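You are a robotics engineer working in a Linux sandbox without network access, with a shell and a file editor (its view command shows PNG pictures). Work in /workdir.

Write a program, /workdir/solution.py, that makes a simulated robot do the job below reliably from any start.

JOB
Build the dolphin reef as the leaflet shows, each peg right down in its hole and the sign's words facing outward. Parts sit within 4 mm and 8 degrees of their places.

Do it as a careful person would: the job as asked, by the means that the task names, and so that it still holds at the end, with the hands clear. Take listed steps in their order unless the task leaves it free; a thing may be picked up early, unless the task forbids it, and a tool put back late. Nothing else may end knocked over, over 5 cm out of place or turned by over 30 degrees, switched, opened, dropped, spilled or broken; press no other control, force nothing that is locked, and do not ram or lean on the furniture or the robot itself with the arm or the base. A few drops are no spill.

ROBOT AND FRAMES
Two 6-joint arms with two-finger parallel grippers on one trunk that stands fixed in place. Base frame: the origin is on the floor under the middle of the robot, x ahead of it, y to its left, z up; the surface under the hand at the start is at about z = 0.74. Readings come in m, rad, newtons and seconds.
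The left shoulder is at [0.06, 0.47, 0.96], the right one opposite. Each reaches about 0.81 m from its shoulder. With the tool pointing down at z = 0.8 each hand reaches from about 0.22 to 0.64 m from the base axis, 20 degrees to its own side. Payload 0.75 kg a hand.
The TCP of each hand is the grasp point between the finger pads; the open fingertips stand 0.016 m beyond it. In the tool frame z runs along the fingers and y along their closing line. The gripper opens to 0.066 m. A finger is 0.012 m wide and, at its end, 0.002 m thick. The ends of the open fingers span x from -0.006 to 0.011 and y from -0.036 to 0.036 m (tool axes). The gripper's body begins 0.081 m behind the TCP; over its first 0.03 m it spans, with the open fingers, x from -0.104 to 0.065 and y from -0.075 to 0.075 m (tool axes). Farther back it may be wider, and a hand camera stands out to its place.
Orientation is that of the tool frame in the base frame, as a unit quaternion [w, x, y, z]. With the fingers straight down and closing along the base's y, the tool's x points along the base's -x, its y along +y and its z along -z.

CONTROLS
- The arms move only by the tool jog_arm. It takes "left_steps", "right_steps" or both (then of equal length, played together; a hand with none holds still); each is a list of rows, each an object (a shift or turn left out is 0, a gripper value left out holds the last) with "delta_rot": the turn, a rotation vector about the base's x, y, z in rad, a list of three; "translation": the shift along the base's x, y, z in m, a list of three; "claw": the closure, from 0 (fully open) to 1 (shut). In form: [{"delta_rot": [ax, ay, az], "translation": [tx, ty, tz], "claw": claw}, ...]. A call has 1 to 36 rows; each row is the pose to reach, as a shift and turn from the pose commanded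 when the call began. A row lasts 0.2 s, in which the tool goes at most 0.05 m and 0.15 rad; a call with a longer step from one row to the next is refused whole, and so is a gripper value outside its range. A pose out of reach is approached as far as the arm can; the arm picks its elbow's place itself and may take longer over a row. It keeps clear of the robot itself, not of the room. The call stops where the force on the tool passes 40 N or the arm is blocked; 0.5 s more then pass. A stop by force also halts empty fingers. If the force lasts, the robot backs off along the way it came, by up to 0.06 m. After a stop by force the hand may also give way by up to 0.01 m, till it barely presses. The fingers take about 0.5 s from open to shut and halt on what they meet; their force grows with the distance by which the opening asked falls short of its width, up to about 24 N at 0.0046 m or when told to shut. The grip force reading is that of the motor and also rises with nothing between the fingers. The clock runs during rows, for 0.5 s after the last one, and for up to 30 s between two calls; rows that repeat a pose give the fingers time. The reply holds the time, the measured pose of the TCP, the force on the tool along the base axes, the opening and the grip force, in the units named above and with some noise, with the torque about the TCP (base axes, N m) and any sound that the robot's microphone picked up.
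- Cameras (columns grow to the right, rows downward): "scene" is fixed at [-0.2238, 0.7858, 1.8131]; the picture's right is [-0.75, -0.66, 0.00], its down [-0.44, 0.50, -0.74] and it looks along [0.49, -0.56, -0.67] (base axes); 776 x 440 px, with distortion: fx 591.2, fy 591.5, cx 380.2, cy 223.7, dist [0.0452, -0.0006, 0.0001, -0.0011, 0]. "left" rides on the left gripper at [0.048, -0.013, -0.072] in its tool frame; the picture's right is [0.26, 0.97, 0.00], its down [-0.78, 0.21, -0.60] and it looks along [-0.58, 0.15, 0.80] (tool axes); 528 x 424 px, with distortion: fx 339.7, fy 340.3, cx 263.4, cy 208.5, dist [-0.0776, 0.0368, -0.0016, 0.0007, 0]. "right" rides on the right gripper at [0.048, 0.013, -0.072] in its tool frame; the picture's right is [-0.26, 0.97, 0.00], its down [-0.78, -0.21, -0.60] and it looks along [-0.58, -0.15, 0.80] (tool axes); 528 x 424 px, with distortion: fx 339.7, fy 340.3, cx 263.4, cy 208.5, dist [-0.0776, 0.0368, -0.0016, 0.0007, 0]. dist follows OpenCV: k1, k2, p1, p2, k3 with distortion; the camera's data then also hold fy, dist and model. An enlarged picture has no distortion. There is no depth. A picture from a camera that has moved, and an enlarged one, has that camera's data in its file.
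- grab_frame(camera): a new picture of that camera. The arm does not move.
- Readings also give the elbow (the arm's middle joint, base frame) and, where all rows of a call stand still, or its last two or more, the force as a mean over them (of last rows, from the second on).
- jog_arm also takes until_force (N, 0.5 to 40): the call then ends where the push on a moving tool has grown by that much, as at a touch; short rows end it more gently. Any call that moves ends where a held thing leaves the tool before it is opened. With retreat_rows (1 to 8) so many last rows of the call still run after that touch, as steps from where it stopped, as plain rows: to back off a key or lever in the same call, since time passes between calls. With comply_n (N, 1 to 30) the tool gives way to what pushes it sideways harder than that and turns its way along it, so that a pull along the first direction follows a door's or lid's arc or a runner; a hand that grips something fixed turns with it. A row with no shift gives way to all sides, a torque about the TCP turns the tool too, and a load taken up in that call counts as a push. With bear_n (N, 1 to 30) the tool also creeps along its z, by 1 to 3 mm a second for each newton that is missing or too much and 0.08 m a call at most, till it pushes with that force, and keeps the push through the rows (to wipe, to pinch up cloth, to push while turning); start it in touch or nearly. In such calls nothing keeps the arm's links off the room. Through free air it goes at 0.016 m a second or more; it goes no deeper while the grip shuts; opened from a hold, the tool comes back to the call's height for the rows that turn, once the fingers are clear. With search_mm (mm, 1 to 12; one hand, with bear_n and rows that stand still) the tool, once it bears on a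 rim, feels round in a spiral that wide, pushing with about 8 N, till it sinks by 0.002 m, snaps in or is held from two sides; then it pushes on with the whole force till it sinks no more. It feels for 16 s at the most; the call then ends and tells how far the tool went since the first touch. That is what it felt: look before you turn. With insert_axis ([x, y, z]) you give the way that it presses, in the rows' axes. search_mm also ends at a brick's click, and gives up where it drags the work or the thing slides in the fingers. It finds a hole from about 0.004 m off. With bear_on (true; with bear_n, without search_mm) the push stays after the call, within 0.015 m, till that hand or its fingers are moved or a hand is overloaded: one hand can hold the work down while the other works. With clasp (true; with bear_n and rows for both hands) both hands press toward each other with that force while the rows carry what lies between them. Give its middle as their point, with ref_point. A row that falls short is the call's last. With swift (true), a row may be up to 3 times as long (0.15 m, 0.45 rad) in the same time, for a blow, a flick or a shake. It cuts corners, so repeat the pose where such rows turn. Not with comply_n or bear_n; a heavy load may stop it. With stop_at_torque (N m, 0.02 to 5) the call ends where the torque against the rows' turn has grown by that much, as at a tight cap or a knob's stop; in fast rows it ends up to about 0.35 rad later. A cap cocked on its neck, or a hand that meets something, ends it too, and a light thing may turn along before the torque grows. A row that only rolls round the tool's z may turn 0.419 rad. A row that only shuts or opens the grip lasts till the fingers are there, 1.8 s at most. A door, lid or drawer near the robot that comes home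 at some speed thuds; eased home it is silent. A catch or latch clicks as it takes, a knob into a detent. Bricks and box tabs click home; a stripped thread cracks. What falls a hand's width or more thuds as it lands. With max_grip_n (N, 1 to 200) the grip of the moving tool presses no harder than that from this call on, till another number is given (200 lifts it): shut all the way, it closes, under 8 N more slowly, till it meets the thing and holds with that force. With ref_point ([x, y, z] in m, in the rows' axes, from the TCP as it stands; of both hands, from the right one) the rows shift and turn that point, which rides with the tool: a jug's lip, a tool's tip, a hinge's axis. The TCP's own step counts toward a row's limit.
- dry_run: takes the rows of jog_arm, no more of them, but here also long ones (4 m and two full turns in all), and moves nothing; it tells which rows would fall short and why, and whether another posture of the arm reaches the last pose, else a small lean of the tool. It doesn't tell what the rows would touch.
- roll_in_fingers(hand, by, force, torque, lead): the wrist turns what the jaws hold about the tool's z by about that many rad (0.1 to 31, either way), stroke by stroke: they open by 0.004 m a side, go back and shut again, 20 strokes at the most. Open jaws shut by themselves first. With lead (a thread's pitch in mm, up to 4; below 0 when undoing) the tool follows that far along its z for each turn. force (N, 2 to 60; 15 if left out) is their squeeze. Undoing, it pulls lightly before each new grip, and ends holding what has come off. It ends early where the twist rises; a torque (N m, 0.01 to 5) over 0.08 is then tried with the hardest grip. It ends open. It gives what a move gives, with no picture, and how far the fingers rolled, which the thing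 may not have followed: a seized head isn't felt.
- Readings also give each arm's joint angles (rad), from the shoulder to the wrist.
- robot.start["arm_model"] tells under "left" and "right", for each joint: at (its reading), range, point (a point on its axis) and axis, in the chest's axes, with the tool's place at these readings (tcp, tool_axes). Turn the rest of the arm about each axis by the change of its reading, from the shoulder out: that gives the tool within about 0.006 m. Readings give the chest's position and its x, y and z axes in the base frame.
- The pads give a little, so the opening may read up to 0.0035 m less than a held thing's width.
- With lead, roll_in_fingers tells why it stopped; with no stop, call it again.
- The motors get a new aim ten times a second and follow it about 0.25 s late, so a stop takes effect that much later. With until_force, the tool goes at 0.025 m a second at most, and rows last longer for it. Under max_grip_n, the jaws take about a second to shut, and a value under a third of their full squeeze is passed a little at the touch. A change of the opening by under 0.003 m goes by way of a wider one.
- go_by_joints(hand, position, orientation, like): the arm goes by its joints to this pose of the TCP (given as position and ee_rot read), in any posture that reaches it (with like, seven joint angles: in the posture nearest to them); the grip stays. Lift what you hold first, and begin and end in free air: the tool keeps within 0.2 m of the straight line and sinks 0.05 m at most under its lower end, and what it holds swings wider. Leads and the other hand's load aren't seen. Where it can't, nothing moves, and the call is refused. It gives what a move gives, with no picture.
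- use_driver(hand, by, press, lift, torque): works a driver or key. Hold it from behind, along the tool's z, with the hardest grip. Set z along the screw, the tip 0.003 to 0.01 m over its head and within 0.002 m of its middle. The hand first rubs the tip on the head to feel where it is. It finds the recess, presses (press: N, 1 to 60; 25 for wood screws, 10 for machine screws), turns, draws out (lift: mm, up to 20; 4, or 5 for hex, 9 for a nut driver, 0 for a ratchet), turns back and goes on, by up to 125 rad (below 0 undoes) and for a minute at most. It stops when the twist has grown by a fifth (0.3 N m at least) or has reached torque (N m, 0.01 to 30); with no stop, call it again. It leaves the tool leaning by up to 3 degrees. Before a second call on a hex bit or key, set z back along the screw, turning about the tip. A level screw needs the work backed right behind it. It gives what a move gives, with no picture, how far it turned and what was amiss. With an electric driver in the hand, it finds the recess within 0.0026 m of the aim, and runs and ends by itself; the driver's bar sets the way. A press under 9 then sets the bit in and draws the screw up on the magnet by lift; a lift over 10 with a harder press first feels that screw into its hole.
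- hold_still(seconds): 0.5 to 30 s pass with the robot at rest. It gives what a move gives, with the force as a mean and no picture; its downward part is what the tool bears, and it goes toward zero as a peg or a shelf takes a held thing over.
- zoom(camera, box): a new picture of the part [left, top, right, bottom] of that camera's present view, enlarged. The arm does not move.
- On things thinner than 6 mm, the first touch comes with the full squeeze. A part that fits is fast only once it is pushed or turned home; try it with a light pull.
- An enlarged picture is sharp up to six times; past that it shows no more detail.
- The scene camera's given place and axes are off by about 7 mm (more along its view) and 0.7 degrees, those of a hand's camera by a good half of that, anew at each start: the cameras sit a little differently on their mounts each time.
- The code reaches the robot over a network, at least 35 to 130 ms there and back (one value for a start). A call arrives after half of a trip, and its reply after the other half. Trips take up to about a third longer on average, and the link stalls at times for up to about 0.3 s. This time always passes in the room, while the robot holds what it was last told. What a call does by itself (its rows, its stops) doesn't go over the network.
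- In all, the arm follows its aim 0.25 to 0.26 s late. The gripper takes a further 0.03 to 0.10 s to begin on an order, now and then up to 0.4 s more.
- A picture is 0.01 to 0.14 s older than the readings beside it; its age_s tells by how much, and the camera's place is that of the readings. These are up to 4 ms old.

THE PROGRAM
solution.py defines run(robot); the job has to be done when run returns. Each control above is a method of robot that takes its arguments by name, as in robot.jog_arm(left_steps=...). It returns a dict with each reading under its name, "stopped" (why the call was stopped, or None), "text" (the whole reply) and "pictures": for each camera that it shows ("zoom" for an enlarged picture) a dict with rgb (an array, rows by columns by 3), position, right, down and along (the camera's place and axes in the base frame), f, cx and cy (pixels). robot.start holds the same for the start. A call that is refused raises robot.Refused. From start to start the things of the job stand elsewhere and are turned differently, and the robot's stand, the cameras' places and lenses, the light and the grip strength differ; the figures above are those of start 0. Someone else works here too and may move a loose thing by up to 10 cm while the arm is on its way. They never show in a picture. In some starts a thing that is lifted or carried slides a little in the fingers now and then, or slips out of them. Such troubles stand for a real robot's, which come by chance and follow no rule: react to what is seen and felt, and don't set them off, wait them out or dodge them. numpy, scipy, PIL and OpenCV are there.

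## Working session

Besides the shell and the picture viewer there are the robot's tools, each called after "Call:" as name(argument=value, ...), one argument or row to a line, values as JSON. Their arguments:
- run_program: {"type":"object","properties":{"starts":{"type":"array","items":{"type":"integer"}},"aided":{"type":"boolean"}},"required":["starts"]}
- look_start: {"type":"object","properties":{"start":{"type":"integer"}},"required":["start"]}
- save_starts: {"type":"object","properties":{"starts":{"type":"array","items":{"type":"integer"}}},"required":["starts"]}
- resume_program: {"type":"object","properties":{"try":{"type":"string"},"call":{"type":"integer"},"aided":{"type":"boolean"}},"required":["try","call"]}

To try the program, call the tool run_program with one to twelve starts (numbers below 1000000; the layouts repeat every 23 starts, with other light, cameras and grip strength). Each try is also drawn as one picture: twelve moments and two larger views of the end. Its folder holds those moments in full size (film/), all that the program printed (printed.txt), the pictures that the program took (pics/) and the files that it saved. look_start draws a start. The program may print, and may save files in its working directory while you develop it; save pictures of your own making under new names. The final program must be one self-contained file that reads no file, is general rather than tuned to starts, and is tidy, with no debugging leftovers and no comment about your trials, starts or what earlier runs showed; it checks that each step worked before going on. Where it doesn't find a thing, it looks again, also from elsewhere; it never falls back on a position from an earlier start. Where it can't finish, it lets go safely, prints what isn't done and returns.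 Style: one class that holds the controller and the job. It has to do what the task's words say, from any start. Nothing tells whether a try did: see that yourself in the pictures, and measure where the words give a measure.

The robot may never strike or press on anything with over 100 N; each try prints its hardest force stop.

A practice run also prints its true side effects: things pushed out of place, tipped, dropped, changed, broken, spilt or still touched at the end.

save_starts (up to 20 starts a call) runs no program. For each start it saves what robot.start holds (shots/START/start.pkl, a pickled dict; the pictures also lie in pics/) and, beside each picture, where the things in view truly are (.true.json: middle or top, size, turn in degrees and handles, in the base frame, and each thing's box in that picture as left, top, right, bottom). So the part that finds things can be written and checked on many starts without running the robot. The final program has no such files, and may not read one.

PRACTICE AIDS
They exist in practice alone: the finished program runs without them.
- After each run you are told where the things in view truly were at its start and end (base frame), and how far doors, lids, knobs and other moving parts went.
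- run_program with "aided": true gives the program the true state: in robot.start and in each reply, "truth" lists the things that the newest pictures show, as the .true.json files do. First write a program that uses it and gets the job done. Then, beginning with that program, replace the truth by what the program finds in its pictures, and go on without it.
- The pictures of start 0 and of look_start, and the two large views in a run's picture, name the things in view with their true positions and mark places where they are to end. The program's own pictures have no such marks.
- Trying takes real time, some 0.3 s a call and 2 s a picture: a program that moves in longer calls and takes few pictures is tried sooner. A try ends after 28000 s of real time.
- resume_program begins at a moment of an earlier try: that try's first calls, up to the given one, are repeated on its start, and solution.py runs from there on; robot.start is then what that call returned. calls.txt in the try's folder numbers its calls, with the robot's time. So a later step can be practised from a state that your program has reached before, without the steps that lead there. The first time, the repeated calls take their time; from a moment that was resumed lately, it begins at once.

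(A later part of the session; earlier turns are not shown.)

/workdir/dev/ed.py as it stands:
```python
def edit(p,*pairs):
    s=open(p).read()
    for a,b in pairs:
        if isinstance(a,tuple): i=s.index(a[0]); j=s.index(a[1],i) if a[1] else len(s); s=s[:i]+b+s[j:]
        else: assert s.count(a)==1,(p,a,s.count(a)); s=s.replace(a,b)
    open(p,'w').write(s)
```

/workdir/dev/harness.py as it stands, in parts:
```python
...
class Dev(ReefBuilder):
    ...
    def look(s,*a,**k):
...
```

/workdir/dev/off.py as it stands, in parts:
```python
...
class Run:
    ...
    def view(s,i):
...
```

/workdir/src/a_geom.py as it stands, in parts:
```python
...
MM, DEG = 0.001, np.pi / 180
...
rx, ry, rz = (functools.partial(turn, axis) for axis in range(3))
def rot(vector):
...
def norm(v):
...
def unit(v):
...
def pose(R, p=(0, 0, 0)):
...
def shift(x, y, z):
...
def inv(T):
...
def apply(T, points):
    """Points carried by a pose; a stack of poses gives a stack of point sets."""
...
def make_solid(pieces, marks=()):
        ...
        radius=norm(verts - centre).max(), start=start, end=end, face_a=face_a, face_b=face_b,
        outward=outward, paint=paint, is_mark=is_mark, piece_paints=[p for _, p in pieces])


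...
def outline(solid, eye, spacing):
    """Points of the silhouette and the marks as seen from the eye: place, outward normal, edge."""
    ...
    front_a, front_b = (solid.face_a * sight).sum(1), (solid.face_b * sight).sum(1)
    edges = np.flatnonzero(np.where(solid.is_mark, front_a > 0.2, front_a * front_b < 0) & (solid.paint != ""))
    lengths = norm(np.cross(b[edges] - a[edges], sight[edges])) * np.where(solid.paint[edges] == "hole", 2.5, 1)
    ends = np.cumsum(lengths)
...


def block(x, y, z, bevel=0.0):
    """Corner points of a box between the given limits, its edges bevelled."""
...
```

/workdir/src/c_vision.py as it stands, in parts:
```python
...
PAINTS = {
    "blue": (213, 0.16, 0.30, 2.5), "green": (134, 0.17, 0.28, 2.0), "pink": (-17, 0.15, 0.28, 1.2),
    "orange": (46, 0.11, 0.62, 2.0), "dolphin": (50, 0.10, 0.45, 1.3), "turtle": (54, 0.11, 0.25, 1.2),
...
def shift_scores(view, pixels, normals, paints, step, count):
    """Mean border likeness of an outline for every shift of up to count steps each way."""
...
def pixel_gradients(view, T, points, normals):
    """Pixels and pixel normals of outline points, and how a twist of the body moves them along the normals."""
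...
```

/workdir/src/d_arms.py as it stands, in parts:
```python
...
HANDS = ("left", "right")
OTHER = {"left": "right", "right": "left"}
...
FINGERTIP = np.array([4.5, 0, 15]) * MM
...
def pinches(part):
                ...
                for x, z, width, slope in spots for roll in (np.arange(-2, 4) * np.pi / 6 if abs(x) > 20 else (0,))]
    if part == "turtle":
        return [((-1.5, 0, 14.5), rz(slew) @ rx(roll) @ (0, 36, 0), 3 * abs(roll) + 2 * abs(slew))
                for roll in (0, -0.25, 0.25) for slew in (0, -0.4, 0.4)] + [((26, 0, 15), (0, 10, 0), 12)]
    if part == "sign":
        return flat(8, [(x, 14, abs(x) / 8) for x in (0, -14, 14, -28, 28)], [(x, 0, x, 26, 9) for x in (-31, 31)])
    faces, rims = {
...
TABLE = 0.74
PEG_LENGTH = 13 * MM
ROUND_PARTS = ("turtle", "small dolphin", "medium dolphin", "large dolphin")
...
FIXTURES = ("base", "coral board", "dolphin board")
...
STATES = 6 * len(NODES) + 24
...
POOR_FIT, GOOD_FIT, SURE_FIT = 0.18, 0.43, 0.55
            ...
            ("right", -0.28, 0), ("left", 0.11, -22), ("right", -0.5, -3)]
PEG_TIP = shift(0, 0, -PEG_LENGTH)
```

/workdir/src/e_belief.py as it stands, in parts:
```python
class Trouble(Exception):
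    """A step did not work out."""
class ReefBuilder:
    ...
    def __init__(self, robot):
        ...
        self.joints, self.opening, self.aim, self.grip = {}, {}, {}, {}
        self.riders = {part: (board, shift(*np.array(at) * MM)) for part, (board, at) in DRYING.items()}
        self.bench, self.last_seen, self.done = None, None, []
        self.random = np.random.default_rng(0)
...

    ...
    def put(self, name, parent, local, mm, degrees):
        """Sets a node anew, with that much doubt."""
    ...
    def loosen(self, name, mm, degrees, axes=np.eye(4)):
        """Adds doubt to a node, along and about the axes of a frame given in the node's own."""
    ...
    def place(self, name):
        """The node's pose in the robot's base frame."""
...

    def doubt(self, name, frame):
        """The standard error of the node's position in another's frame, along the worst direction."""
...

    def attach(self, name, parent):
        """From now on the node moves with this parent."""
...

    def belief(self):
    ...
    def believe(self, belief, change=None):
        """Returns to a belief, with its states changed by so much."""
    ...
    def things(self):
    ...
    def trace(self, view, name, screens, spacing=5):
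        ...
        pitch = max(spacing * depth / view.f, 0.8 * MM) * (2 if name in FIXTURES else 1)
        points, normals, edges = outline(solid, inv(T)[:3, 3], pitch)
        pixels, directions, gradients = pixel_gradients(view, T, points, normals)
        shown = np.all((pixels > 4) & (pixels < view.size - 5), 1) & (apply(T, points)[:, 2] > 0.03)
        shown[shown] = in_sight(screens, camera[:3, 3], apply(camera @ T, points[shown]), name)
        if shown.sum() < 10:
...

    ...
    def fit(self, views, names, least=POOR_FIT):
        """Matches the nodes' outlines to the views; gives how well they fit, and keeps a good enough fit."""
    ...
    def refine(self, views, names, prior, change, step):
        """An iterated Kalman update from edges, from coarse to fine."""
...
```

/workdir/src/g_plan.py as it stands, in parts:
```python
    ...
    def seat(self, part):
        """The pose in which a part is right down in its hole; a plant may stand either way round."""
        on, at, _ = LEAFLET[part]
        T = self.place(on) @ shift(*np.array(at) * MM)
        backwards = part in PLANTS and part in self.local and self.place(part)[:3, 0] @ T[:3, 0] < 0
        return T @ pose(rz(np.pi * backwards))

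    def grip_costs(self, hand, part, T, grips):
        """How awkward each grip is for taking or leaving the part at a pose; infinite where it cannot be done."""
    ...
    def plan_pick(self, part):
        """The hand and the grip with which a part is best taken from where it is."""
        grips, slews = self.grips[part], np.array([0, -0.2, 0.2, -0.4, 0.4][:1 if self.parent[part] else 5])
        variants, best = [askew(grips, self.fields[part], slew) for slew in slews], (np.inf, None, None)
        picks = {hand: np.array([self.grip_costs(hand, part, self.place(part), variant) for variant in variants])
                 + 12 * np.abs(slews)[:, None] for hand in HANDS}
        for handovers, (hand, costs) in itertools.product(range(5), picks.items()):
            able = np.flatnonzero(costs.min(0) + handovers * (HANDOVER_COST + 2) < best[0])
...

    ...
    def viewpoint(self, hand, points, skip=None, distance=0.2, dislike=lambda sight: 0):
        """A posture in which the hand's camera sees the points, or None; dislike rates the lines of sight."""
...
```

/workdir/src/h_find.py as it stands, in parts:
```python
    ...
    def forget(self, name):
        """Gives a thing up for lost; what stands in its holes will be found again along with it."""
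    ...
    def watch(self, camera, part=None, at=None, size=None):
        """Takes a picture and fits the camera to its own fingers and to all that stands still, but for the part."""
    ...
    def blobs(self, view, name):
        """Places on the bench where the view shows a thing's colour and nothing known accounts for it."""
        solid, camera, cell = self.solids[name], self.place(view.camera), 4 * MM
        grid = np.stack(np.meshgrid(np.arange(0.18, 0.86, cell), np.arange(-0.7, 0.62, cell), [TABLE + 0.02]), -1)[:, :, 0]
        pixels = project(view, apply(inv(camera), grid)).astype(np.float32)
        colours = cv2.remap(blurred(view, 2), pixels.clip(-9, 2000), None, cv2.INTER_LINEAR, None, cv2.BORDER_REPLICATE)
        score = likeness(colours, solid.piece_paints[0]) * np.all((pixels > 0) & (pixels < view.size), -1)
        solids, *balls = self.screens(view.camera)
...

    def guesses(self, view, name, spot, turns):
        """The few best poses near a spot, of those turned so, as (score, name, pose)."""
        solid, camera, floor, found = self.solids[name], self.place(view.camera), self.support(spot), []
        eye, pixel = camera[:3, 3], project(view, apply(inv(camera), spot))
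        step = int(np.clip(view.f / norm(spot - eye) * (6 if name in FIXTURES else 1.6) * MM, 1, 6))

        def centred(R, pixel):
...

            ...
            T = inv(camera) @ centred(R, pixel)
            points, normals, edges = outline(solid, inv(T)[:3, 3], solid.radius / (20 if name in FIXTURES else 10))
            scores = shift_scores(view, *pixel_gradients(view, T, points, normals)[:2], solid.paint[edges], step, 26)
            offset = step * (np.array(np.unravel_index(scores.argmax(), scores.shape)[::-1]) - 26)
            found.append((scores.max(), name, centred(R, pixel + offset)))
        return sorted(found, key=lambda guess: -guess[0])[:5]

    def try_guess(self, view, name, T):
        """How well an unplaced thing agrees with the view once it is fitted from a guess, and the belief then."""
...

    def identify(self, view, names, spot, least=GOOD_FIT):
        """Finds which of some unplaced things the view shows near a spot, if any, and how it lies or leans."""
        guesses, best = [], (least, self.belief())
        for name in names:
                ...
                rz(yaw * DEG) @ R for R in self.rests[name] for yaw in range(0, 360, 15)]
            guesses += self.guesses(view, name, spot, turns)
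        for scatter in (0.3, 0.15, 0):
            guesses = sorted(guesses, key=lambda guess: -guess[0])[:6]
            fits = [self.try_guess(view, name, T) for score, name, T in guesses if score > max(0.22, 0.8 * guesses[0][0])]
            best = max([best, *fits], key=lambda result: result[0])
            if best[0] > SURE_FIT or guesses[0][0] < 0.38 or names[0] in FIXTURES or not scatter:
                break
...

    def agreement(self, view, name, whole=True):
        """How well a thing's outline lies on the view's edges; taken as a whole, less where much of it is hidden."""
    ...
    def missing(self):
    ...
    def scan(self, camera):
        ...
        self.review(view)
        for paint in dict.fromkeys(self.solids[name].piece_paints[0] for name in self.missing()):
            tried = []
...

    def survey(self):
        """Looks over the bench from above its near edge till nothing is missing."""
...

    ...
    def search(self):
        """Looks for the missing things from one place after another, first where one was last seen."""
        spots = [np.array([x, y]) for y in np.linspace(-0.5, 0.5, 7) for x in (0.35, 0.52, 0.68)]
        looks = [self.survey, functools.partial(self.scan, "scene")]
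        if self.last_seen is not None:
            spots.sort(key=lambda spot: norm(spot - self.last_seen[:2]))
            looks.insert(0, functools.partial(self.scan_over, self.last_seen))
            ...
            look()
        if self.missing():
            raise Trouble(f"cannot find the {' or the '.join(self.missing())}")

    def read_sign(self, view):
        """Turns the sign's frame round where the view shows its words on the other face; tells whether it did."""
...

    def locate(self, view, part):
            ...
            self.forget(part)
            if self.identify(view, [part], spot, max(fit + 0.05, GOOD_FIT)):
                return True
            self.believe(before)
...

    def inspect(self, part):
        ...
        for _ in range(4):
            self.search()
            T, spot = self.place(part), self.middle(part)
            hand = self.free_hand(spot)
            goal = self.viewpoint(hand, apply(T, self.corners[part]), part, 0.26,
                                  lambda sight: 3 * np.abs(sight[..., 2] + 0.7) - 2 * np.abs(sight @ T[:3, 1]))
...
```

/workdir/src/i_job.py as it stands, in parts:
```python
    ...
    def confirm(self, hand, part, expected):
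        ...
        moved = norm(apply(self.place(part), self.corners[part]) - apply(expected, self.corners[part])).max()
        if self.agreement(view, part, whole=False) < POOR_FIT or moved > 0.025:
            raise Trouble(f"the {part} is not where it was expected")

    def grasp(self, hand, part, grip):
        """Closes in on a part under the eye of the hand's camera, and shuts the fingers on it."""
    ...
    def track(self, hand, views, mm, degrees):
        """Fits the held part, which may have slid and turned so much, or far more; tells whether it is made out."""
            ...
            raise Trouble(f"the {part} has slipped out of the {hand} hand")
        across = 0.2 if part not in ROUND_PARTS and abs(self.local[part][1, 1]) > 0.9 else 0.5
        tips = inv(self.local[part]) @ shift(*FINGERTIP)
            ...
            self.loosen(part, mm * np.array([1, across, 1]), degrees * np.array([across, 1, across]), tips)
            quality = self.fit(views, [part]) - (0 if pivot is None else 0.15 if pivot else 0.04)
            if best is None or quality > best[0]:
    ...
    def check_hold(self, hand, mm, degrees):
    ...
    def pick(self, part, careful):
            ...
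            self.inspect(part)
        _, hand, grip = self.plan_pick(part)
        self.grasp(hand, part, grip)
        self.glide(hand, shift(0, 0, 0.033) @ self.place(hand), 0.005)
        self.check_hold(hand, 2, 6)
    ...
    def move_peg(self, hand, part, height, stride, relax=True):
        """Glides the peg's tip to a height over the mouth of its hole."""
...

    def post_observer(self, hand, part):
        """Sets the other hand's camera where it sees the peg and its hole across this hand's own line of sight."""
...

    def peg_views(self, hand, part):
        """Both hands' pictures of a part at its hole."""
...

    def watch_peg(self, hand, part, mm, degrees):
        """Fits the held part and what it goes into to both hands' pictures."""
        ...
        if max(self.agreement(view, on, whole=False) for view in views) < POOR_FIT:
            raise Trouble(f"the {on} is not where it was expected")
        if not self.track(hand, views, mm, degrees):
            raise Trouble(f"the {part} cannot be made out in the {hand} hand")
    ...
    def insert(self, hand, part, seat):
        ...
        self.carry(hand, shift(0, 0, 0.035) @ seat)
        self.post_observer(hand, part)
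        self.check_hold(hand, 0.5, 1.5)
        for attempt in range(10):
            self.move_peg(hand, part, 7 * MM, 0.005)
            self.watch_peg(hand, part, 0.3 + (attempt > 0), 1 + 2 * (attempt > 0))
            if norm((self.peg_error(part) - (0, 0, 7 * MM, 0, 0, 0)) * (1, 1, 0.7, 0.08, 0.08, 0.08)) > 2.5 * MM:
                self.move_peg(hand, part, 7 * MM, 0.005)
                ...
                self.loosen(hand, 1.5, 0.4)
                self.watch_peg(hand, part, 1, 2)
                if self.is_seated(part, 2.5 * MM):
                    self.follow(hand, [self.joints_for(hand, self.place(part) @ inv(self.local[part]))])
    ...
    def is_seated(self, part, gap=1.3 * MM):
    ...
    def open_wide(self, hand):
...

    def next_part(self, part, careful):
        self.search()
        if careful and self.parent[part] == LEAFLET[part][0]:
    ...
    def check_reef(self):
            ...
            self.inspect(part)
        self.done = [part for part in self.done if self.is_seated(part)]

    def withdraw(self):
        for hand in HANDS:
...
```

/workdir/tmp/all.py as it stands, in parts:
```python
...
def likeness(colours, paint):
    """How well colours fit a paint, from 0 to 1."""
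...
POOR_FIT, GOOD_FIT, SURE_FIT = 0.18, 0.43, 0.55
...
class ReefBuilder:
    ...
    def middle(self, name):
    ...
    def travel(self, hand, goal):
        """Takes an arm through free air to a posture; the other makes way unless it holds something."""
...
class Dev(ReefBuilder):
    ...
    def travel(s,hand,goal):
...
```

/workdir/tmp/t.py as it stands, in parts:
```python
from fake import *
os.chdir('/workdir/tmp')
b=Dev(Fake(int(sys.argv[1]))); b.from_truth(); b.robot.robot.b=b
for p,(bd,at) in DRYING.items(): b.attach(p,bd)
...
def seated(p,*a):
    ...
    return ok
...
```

View /workdir/tmp/m.png

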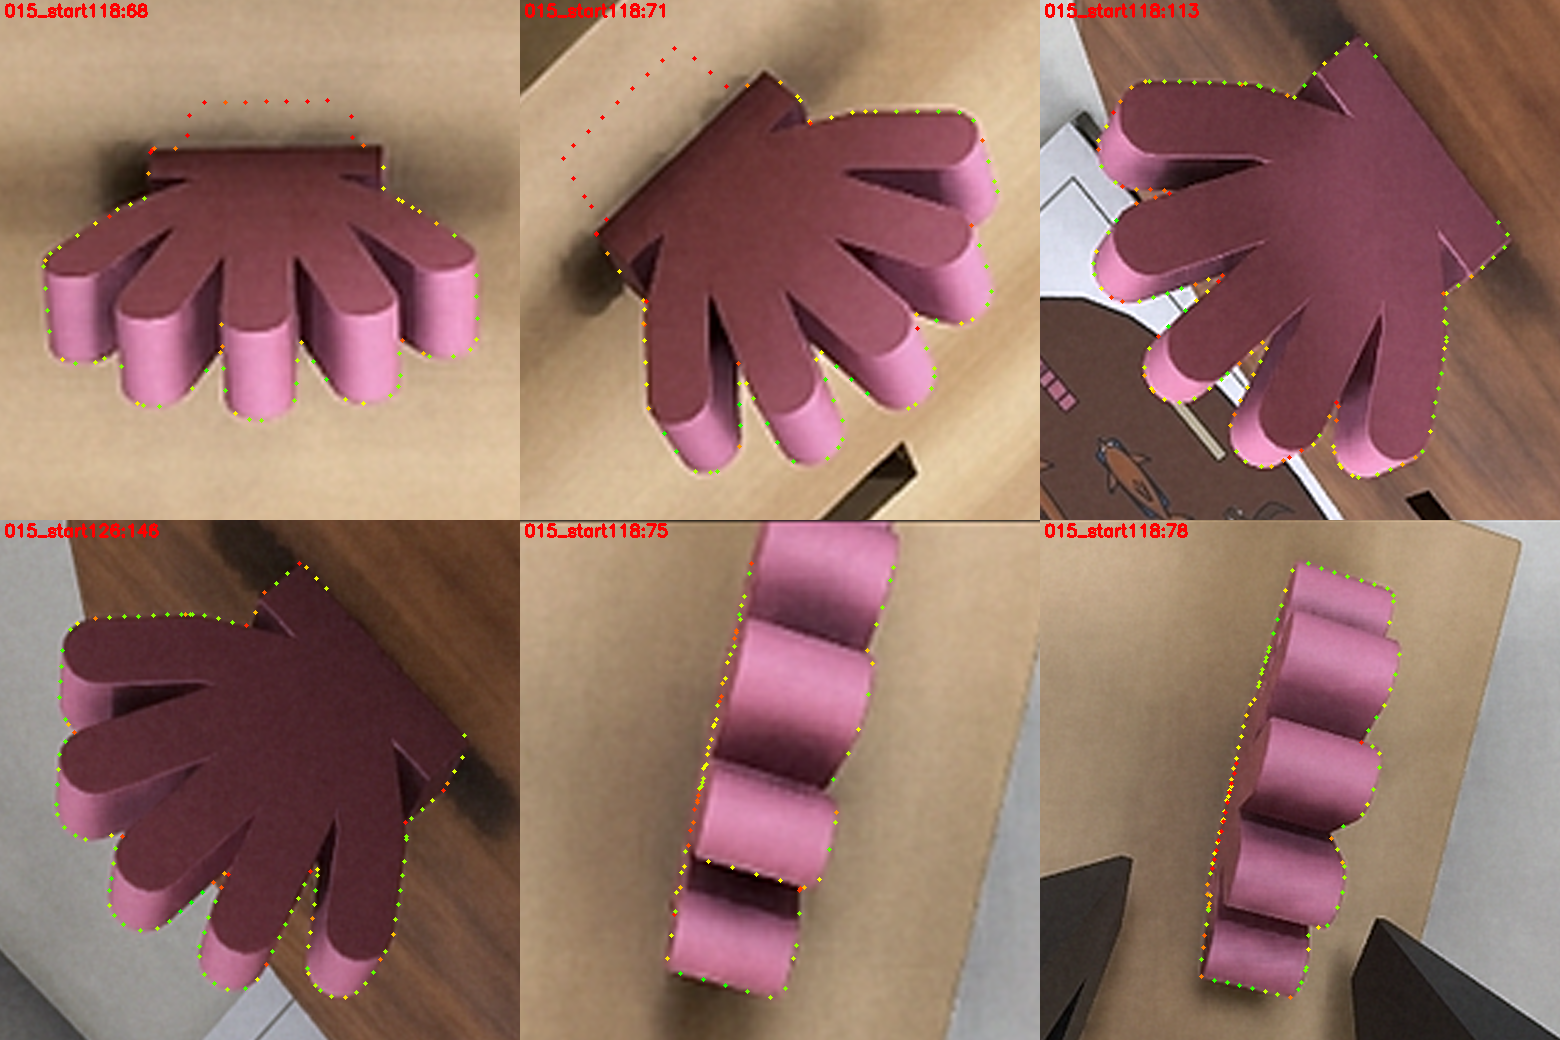

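```bash
cd /workdir && cp -r src src_015 && cat > tmp/e1.py <<'E'
from ed import edit
edit('src/a_geom.py',
 ('''    edges = np.flatnonzero(np.where(solid.is_mark, front_a > 0.2, front_a * front_b < 0) & (solid.paint != ""))
''','''    facing = front_a > np.where(solid.paint == "stripe", 0.4, 0.2)
    edges = np.flatnonzero(np.where(solid.is_mark, facing, front_a * front_b < 0) & (solid.paint != ""))
'''))
edit('src/c_vision.py',('"pink": (-17, 0.15,','"pink": (-17, 0.17,'))
edit('src/d_arms.py',
 (('''    if part == "turtle":
        return [((-1.5''','''    if part == "sign":'''),
 '''    if part == "turtle":
        return ([((-1.5, 0, 14.5 - 6 * abs(roll)), rz(slew) @ rx(roll) @ (0, 36 - 12 * roll ** 2, 0),
                  20 * roll ** 2 + 2 * abs(slew)) for roll in (0, -0.25, 0.25, -0.5, 0.5) for slew in (0, -0.4, 0.4)]
                + [((28, 0, 15.5), rx(roll) @ (0, 10, 0), 12) for roll in np.arange(-1, 3) * np.pi / 4])
'''))
edit('src/e_belief.py',
 ('''        self.riders = {part: (board, shift(*np.array(at) * MM)) for part, (board, at) in DRYING.items()}
''','''        self.riders = {part: hole_of(DRYING, part) for part in DRYING}
        self.tried_grips = {part: [] for part in LEAFLET}
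'''),
 (('    def doubt(self','    def attach(self'),''))
edit('src/d_arms.py',('''PEG_TIP = shift(0, 0, -PEG_LENGTH)
''','''PEG_TIP = shift(0, 0, -PEG_LENGTH)


def hole_of(table, part):
    """What a part stands on, and its pose there, by the leaflet or as it is set up to dry."""
    on, at = table[part][:2]
    return on, shift(*np.array(at) * MM)
'''))
edit('src/g_plan.py',
 ('''        on, at, _ = LEAFLET[part]
        T = self.place(on) @ shift(*np.array(at) * MM)
''','''        on, local = hole_of(LEAFLET, part)
        T = self.place(on) @ local
'''),
 ('''"""The hand and the grip with which a part is best taken from where it is."""''','''"""The hand and the grip with which a part is best taken from where it is, unlike those tried before."""'''),
 ('''        picks = {hand: np.array([self.grip_costs(hand, part, self.place(part), variant) for variant in variants])
                 + 12 * np.abs(slews)[:, None] for hand in HANDS}
''','''        blame = sum(2 * np.exp(-np.square(grips.pose - tried).sum((1, 2))) for tried in self.tried_grips[part])
        picks = {hand: np.array([self.grip_costs(hand, part, self.place(part), variant) for variant in variants])
                 + 12 * np.abs(slews)[:, None] + blame for hand in HANDS}
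'''))
edit('src/h_find.py',
 ('''        step = int(np.clip(view.f / norm(spot - eye) * (6 if name in FIXTURES else 1.6) * MM, 1, 6))
''','''        stride, pitch = (6 * MM, solid.radius / 20) if name in FIXTURES else (1.6 * MM, solid.radius / 10)
        step, count = int(np.clip(view.f / norm(spot - eye) * stride, 1, 6)), int(solid.radius / stride) + 3
'''),
 (('''            points, normals, edges = outline(solid, inv(T)[:3, 3], solid.radius /''','''            found.append((scores.max(), name'''),
 '''            points, normals, edges = outline(solid, inv(T)[:3, 3], pitch)
            scores = shift_scores(view, *pixel_gradients(view, T, points, normals)[:2], solid.paint[edges], step, count)
            offset = step * (np.array(np.unravel_index(scores.argmax(), scores.shape)[::-1]) - count)
'''),
 (('''    def try_guess(self''','''    def identify(self'''),
 '''    def try_guess(self, view, name, T, on=None):
        """How well a thing agrees with the view once it is fitted from a guess, and the belief then.

        The guess has it loose, or in a hole of another thing. A fixture counts only with what stands in its holes.
        """
        prior, tilted, names = self.belief(), T[2, 2] < 0.9999, [name]
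        if on:
            self.put(name, on, T, (0.5, 0.5, 4), 2)
        else:
            self.put(name, None, T, 0.05, 0.05)
            level = pose(T[:3, :3].T, self.solids[name].centre)
            self.loosen(name, (60, 60, 8 * tilted), (10 * tilted, 10 * tilted, 12), level)
        for part in LEAFLET:
            if part in self.riders and self.riders[part][0] in names and part not in self.local:
                self.put(part, *self.riders[part], (0.5, 0.5, 0.2), (1, 1, 1.5))
                names.append(part)
        guess, results = self.belief(), []
        for step in (6, 3):
            self.refine([view], names, guess, np.zeros(STATES), step)
            own, *riders = (self.agreement(view, other) for other in names)
            results.append((min(own, 0.2 + max(riders, default=1)) - 0.02 * tilted, self.belief()))
        self.believe(prior)
        return max(results, key=lambda result: result[0])

'''),
 ('''            guesses += self.guesses(view, name, spot, turns)
''','''            guesses += self.guesses(view, name, spot, turns)
            for on, T in (hole_of(table, name) for table in (LEAFLET, DRYING) if name in table):
                if on in self.local and norm((self.place(on) @ T)[:2, 3] - spot[:2]) < 0.15:
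                    best = max(best, self.try_guess(view, name, T, on), key=lambda result: result[0])
'''),
 ('''            fits = [self.try_guess(view, name, T) for score, name, T in guesses if score > max(0.22, 0.8 * guesses[0][0])]
''','''            fair = max(0.22, 0.8 * guesses[0][0])
            fits = [self.try_guess(view, name, T) for score, name, T in guesses if score > fair]
'''),
 ('''        grid = np.stack(np.meshgrid(np.arange(0.18, 0.86, cell), np.arange(-0.7, 0.62, cell), [TABLE + 0.02]), -1)[:, :, 0]
''','''        x, y = np.meshgrid(np.arange(0.18, 0.86, cell), np.arange(-0.7, 0.62, cell))
        grid = np.dstack([x, y, np.full(x.shape, TABLE + 0.02)])
'''),
 ('''        if self.missing():
            raise Trouble(f"cannot find the {' or the '.join(self.missing())}")
''','''        if missing := self.missing():
            paints = {self.solids[name].piece_paints[0] for name in missing}
            for name in [name for name in self.things() if not self.parent[name]]:
                if self.solids[name].piece_paints[0] in paints:
                    self.forget(name)
            raise Trouble(f"cannot find the {' or the '.join(missing)}")
'''),
 ('''        """Looks for the missing things from one place after another, first where one was last seen."""
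''','''        """Looks for the missing things from one place after another, first where one was last seen.

        If one stays missing, the like of it may have been taken for each other and are forgotten too.
        """
'''))
edit('src/i_job.py',
 ('''        if self.agreement(view, part, whole=False) < POOR_FIT or moved > 0.025:
''','''        if self.agreement(view, part, whole=False) < POOR_FIT or moved > 0.025:
            if not self.parent[part]:
                self.forget(part)
'''),
 (('''        across = 0.2 if part not in''','''            quality = self.fit(views, [part]) -'''),
 '''        hold = inv(self.local[part]) @ shift(*FINGERTIP)
        by_faces = part not in ROUND_PARTS and abs(hold[1, 1]) > 0.9
        if by_faces:
            squaring = rot(np.cross(hold[:3, 1], (0, np.sign(hold[1, 1]), 0)))
            hold = pose(squaring @ hold[:3, :3], hold[:3, 3] * (1, 0, 1))
        for pivot in (None, 0, -20, 20, -40, 40, -65, 65):
            tips = hold @ pose(ry((pivot or 0) * DEG))
            slide, swing = (mm, degrees) if pivot is None else (5, 10)
            across, tilt = (0.2, 0.8) if by_faces else (slide / 2, swing / 2)
            self.believe(prior)
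            self.put(part, hand, shift(*FINGERTIP) @ inv(tips), 0, 0)
            self.loosen(part, (slide, across, slide), (tilt, swing, tilt), tips)
'''),
 ('''        _, hand, grip = self.plan_pick(part)
''','''        _, hand, grip = self.plan_pick(part)
        self.tried_grips[part].append(grip.hold)
'''),
 (('''    def post_observer(self''','''    def peg_views(self'''),
 '''    def post_observer(self, hand, part, across):
        """Sets the other hand's camera where it sees the peg and its hole, across one camera's line of sight."""
        seat, observer = self.seat(part), OTHER[hand]
        line = unit((seat - self.place(f"{across} camera"))[:3, 3] * (1, 1, 0))
        goal = self.viewpoint(observer, apply(seat, block((-15, 15), (-8, 8), (2, 40)) * MM), part, 0.2,
                              lambda sight: 2 * np.abs(sight @ line) + 3 * np.abs(sight[..., 2] + 0.45))
        if goal is not None:
            self.travel(observer, goal)
        self.open_wide(observer)
        self.watch(observer, part)

'''),
 ('''            raise Trouble(f"the {on} is not where it was expected")
''','''            self.forget(on)
            raise Trouble(f"the {on} is not where it was expected")
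'''),
 ('''        self.post_observer(hand, part)
        self.check_hold(hand, 0.5, 1.5)
        for attempt in range(10):
            self.move_peg(hand, part, 7 * MM, 0.005)
            self.watch_peg(hand, part, 0.3 + (attempt > 0), 1 + 2 * (attempt > 0))
''','''        self.post_observer(hand, part, across=hand)
        self.check_hold(hand, 0.5, 1.5)
        for attempt in range(9):
            self.move_peg(hand, part, 7 * MM, 0.005)
            if attempt in (3, 6):
                self.post_observer(hand, part, across=OTHER[hand])
            self.watch_peg(hand, part)
'''),
 ('''                self.watch_peg(hand, part, 1, 2)
''','''                self.watch_peg(hand, part)
'''),
 ('def watch_peg(self, hand, part, mm, degrees):','def watch_peg(self, hand, part):'),
 ('if not self.track(hand, views, mm, degrees):','if not self.track(hand, views, 1, 2):'),
 ('''        self.search()
        if careful and self.parent[part] == LEAFLET[part][0]:
''','''        self.search()
        self.take_stock()
        if careful and self.parent[part] == LEAFLET[part][0]:
'''),
 ('''    def next_part(self, part, careful):
''','''    def take_stock(self):
        """Makes sure that the parts that were put in are still taken to stand in their holes."""
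        if out := [part for part in self.done if not self.is_seated(part)]:
            self.done = [part for part in self.done if part not in out]
            raise Trouble(f"not in its hole any more: {', '.join(out)}")

    def next_part(self, part, careful):
'''),
 ('''        self.done = [part for part in self.done if self.is_seated(part)]

    def withdraw''','''        self.take_stock()

    def withdraw'''))
E
./py tmp/e1.py && (time ./py dev/reid.py 015_start115 16 17 18 23 24 27 28 5 6 15; ./py dev/reid.py 015_start118 8 60 61 68 134 ) 2>&1 | cut -c1-260
```

```text
16 short wave True g0.52 g0.52 g0.41 0.79 0.40 0.78 0.40 0.45 0.38 1.9s
17 medium wave False g0.33 g0.29 0.25 0.27 0.37 0.18 0.12 0.22 1.1s
18 medium wave True g0.68 g0.42 0.76 0.75 0.75 1.3s
23 tall wave False g0.32 0.27 0.6s
24 tall wave True g0.30 0.46 0.16 0.07 0.10 0.12 0.9s
27 tall wave False g0.34 0.27 0.27 0.14 0.7s
28 tall wave True g0.58 0.79 0.27 -0.02 0.6s
5 coral board False g0.28 g0.40 0.30 0.30 0.30 0.30 0.31 1.4s
6 coral board True g0.55 g0.58 0.68 0.20 0.20 0.68 0.67 1.2s
15 coral board False g0.39 0.20 0.20 0.20 0.20 0.5s

real	0m17.489s
user	0m16.558s
sys	0m0.891s
8 coral board False g0.38 0.06 0.20 0.06 0.14 0.18 1.0s
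60 pink coral True g0.56 0.31 0.29 0.43 0.35 0.44 g0.48 g0.56 g0.52 g0.52 0.31 0.39 0.31 0.32 0.29 0.30 g0.55 g0.53 g0.54 g0.52 0.31 0.44 0.43 0.38 0.32 0.31 2.1s
61 pink coral True g0.55 0.31 0.29 0.42 0.35 0.42 g0.52 g0.53 g0.51 g0.51 0.33 0.29 0.25 0.42 0.40 0.30 g0.56 g0.53 g0.54 g0.53 0.32 0.32 0.37 0.44 0.28 0.28 1.9s
68 pink coral True g0.50 0.45 0.47 0.18 0.46 0.19 g0.47 g0.46 g0.41 g0.48 0.47 0.49 0.45 0.47 0.19 0.44 g0.49 g0.50 g0.49 g0.50 0.46 0.49 0.48 0.47 0.47 0.49 2.5s
134 orange coral True g0.63 0.58 0.55 0.5s
```

```bash
cd /workdir && (./py dev/feas.py 0 1 2 3 4 5 6 7 8 9 10 11 > tmp/f1.txt 2>&1 & ./py dev/feas.py 12 13 14 15 16 17 18 19 20 21 22 > tmp/f2.txt 2>&1; wait; cat tmp/f1.txt tmp/f2.txt)
```

```text
 0 1.0 l 1s   | 7.6 l 2s   | 11.1 l 1s  | -          | 4.0 l 1s   | -          | 0.7 r 0s   | 4.4 l 3s   | 0.9 r 0s   | 4.8 r 0s   | 1.0 r 0s  
 1 1.4 l 2s   | 8.0 l 2s   | 7.2 l 1s   | 14.9 l 4s  | 3.9 l 2s   | 2.3 r 3s   | 0.5 r 0s   | 3.6 r 4s   | 0.9 r 0s   | 4.5 r 0s   | 3.0 r 0s  
2 no base
 3 0.8 l 2s   | 7.7 l 2s   | 6.8 l 0s   | 11.7 l 2s  | 2.4 l 2s   | -          | 0.5 r 0s   | 22.4 r 7s  | 1.9 r 0s   | 5.6 r 0s   | 3.1 r 0s  
 4 2.3 l 2s   | 7.6 l 2s   | 10.3 l 2s  | 9.0 l 2s   | 4.6 r 2s   | 2.1 r 3s   | 0.4 r 0s   | 1.5 r 3s   | 0.9 r 0s   | 1.3 r 0s   | 3.0 r 0s  
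 5 0.8 l 2s   | 8.1 l 2s   | 10.8 l 1s  | -          | 3.9 l 2s   | -          | 0.6 r 0s   | 2.5 r 3s   | 0.7 r 1s   | 4.8 r 1s   | 0.4 r 0s  
6 no base
 7 1.3 l 2s   | 7.6 l 2s   | 6.0 l 1s   | 6.3 l 1s   | 3.4 l 2s   | -          | 0.7 r 0s   | 3.0 r 3s   | 1.9 r 0s   | 6.2 r 0s   | 3.4 r 0s  
 8 1.9 l 2s   | 8.0 l 2s   | 11.7 l 1s  | 8.6 l 3s   | 13.9 l 2s  | 10.7 l 3s  | 0.4 r 0s   | 10.0 r~ 4s | 4.0 r 0s   | 5.6 r 0s   | 3.8 r 0s  
 9 1.0 l 2s   | 7.9 l 2s   | 11.0 l 1s  | 21.4 l 10s | 4.2 l 2s   | 10.4 l 2s  | 0.4 r 0s   | 0.8 r 3s   | 1.2 r 0s   | 4.1 r 0s   | 3.1 r 0s  
10 1.2 l 2s   | 8.0 l 2s   | 10.7 l 1s  | 8.6 l 2s   | 8.2 l~ 2s  | 9.6 l 3s   | 0.7 r 0s   | 2.9 r 3s   | 0.9 r 0s   | 4.8 r 0s   | 1.3 r 0s  
11 1.1 l 2s   | 5.2 r 0s   | 11.2 l 1s  | 10.4 l 1s  | -          | 7.6 l 4s   | 0.8 r 0s   | -          | 0.7 r 0s   | 4.9 r 0s   | 0.3 r 0s  
12 0.7 l 2s   | 8.2 l 2s   | 11.2 l 1s  | 11.2 l 1s  | 11.6 l 2s  | 8.2 l 4s   | 0.4 r 0s   | 2.9 r 3s   | 3.9 r 0s   | 3.5 r 0s   | 3.3 r 0s  
13 1.3 l 1s   | 8.2 l 2s   | 7.0 l 0s   | 1.3 r 1s   | 3.6 l 2s   | 9.3 l 3s   | 0.4 r 0s   | 2.1 l 3s   | 2.3 r 0s   | 5.7 r 0s   | 3.2 r 0s  
14 2.5 l 2s   | 8.0 l 2s   | 11.0 l 1s  | 7.7 l 2s   | 14.2 l 2s  | 7.8 l 3s   | 1.0 r 0s   | -          | 0.7 r 0s   | 4.7 r 0s   | 0.5 r 0s  
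15 1.8 l 2s   | 7.9 l 2s   | 11.0 l 1s  | 1.0 r 1s   | 3.8 l 2s   | -          | 0.8 r 0s   | 1.0 r 3s   | 1.0 r 0s   | 5.3 r 0s   | 1.1 r 0s  
16 0.7 l 2s   | 7.6 l 2s   | 11.1 l 1s  | 8.5 l 2s   | 13.3 l 2s  | 1.9 r 2s   | 0.4 r 0s   | 2.0 r 3s   | 1.3 r 0s   | 3.6 r 0s   | 3.1 r 0s  
17 1.3 l 1s   | 8.1 l 1s   | 11.1 l 1s  | 8.0 l 1s   | -          | 2.9 r 2s   | 0.4 r 0s   | 3.3 r 2s   | 2.7 r 0s   | 4.0 r 0s   | 3.1 r 0s  
18 5.0 l~ 1s  | 7.9 l 2s   | 11.0 l 1s  | 8.4 l 2s   | 3.8 l 2s   | -          | 0.4 r 0s   | 1.6 r 3s   | 1.2 r 0s   | 3.6 r 0s   | 3.1 r 0s  
19 3.7 l 1s   | 7.7 l 2s   | 6.7 l 0s   | 2.5 r 1s   | -          | 9.4 l 3s   | 0.6 r 0s   | 3.7 r 3s   | 0.9 r 0s   | 5.8 r 0s   | 3.2 r 0s  
20 0.8 l 2s   | 8.1 l 2s   | 10.7 l 1s  | 10.3 l 3s  | 5.7 l 2s   | 11.2 l 2s  | 0.4 r 0s   | -          | 0.7 r 0s   | 4.0 r 0s   | 3.0 r 0s  
21 1.8 l 2s   | 8.1 l 2s   | 11.1 l 2s  | -          | 4.7 r 3s   | 9.7 l 3s   | 0.4 r 0s   | 2.5 r 3s   | 0.9 r 0s   | 3.9 r 0s   | 3.0 r 0s  
22 6.5 l 1s   | 8.0 l 2s   | 7.7 l 1s   | 6.6 l 1s   | 1.9 l 2s   | 9.8 l 4s   | 0.4 r 0s   | 3.3 r 3s   | 4.0 r 0s   | 4.1 r 0s   | 3.3 r 0s  
```

```bash
cd /workdir && ./py dev/reid.py 015_start115 24 15 16 | cut -c1-100
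```

```text
24 tall wave True g0.30 0.46 0.16 0.07 0.10 0.12 1.1s
15 coral board False g0.39 0.20 0.20 0.20 0.20 0.6s
16 short wave True g0.52 g0.52 g0.41 0.79 0.40 0.78 0.40 0.45 0.38 1.8s
```

View /workdir/tmp/m.png

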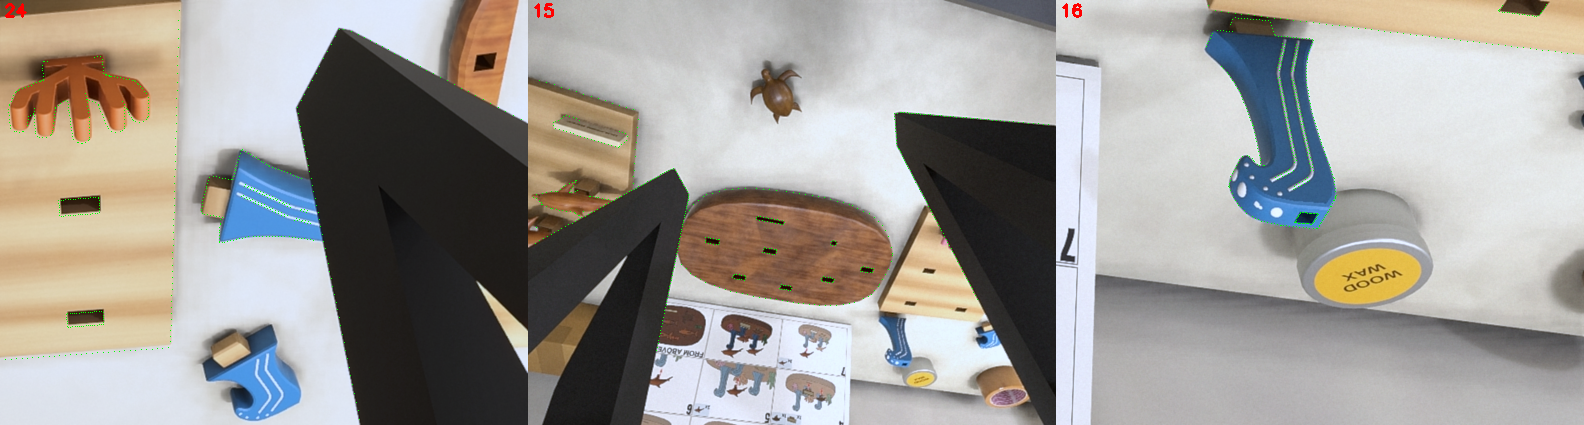

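```bash
cd /workdir && cat > tmp/e2.py <<'E'
from ed import edit
edit('src/h_find.py',
 (('''        if missing := self.missing():
            paints =''','''    def read_sign'''),'''        if self.missing():
            raise Trouble(f"cannot find the {' or the '.join(self.missing())}")

'''),
 ('''first where one was last seen.

        If one stays missing, the like of it may have been taken for each other and are forgotten too.
        """
''','''first where one was last seen."""
'''),
 ('''            found.append((scores.max(), name, centred(R, pixel + offset)))
''','''            T = centred(R, pixel + offset)
            if name not in self.local or norm(apply(T, solid.centre) - self.middle(name)) > 0.04:
                found.append((scores.max(), name, T))
'''),
 ('''"""The few best poses near a spot, of those turned so, as (score, name, pose)."""''','''"""The few best new poses near a spot, of those turned so, as (score, name, pose)."""'''),
 ('''        prior, tilted, names = self.belief(), T[2, 2] < 0.9999, [name]
''','''        prior, tilted, names = self.belief(), T[2, 2] < 0.9999, [name]
        handicap = 0.02 * tilted + (SURE_FIT - GOOD_FIT) * (name in self.local)
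'''),
 ('''max(riders, default=1)) - 0.02 * tilted''','''max(riders, default=1)) - handicap'''),
 ('''    def identify(self, view, names, spot, least=GOOD_FIT):
        """Finds which of some unplaced things the view shows near a spot, if any, and how it lies or leans."""
''','''    def kin(self, name):
        """The missing things and the loose parts that have the same paint as this one."""
        loose = [part for part in LEAFLET if part in self.local and not self.parent[part]]
        return [other for other in self.missing() + loose if self.solids[other].coat == self.solids[name].coat]

    def identify(self, view, names, spot, least=GOOD_FIT):
        """Finds which of some things the view shows near a spot, if any, and how it stands, lies or leans."""
'''),
 ('''            guesses = sorted(guesses, key=lambda guess: -guess[0])[:6]
            fair = max(0.22, 0.8 * guesses[0][0])
''','''            guesses = sorted(guesses, key=lambda guess: -guess[0])[:6]
            fair = max([0.22] + [0.8 * guess[0] for guess in guesses])
'''),
 ('''guesses[0][0] < 0.38 or''','''fair < 0.3 or'''),
 ('likeness(colours, solid.piece_paints[0])','likeness(colours, solid.coat)'),
 (('''        for paint in dict.fromkeys(''','''    def survey(self)'''),
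 '''        for coat in dict.fromkeys(self.solids[name].coat for name in self.missing()):
            tried = []
            for _ in range(7):
                names = [name for name in self.missing() if self.solids[name].coat == coat]
                spots = names and [s for s in self.blobs(view, names[0]) if all(norm(s - t) > 0.04 for t in tried)]
                if not spots or len(tried) > len(names) + 1:
                    break
                closer = view if names[0] in FIXTURES else self.look(camera, spots[0], 0.22)
                if not self.identify(closer, self.kin(names[0]), spots[0]):
                    tried.append(spots[0])

'''),
 ('''            if self.identify(view, [part], spot, max(fit + 0.05, GOOD_FIT)):
''','''            if self.identify(view, self.kin(part), spot, max(fit + 0.05, GOOD_FIT)):
'''))
edit('src/a_geom.py',('piece_paints=[p for _, p in pieces])','coat=pieces[0][1])'))
E
./py tmp/e2.py && grep -n piece_paints src/*.py dev/harness.py; ./py dev/reid.py 015_start115 16 28 | cut -c1-100; ./py tmp/t.py 4 | tail -3 | cut -c1-300; ./mk go
```

```text
16 short wave True g0.52 g0.52 g0.41 0.79 0.40 0.78 0.40 0.45 0.38 2.1s
28 tall wave True g0.58 0.79 0.27 -0.02 0.9s
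The dolphin reef is built.
sea 3 l p1 52s | pincor 8 lr p1 82s | oracor 10 lr p1 72s | showav 10 lr p1 66s | medwav 5 r p1 55s | talwav 2 r p1 53s | sig 0 r p1 49s | tur 1 r p1 55s | smadol 1 r p1 45s | meddol 1 r p1 48s | lardol 3 r p1 38s
real 34 s, cpu 35 s
2003 solution.py
```

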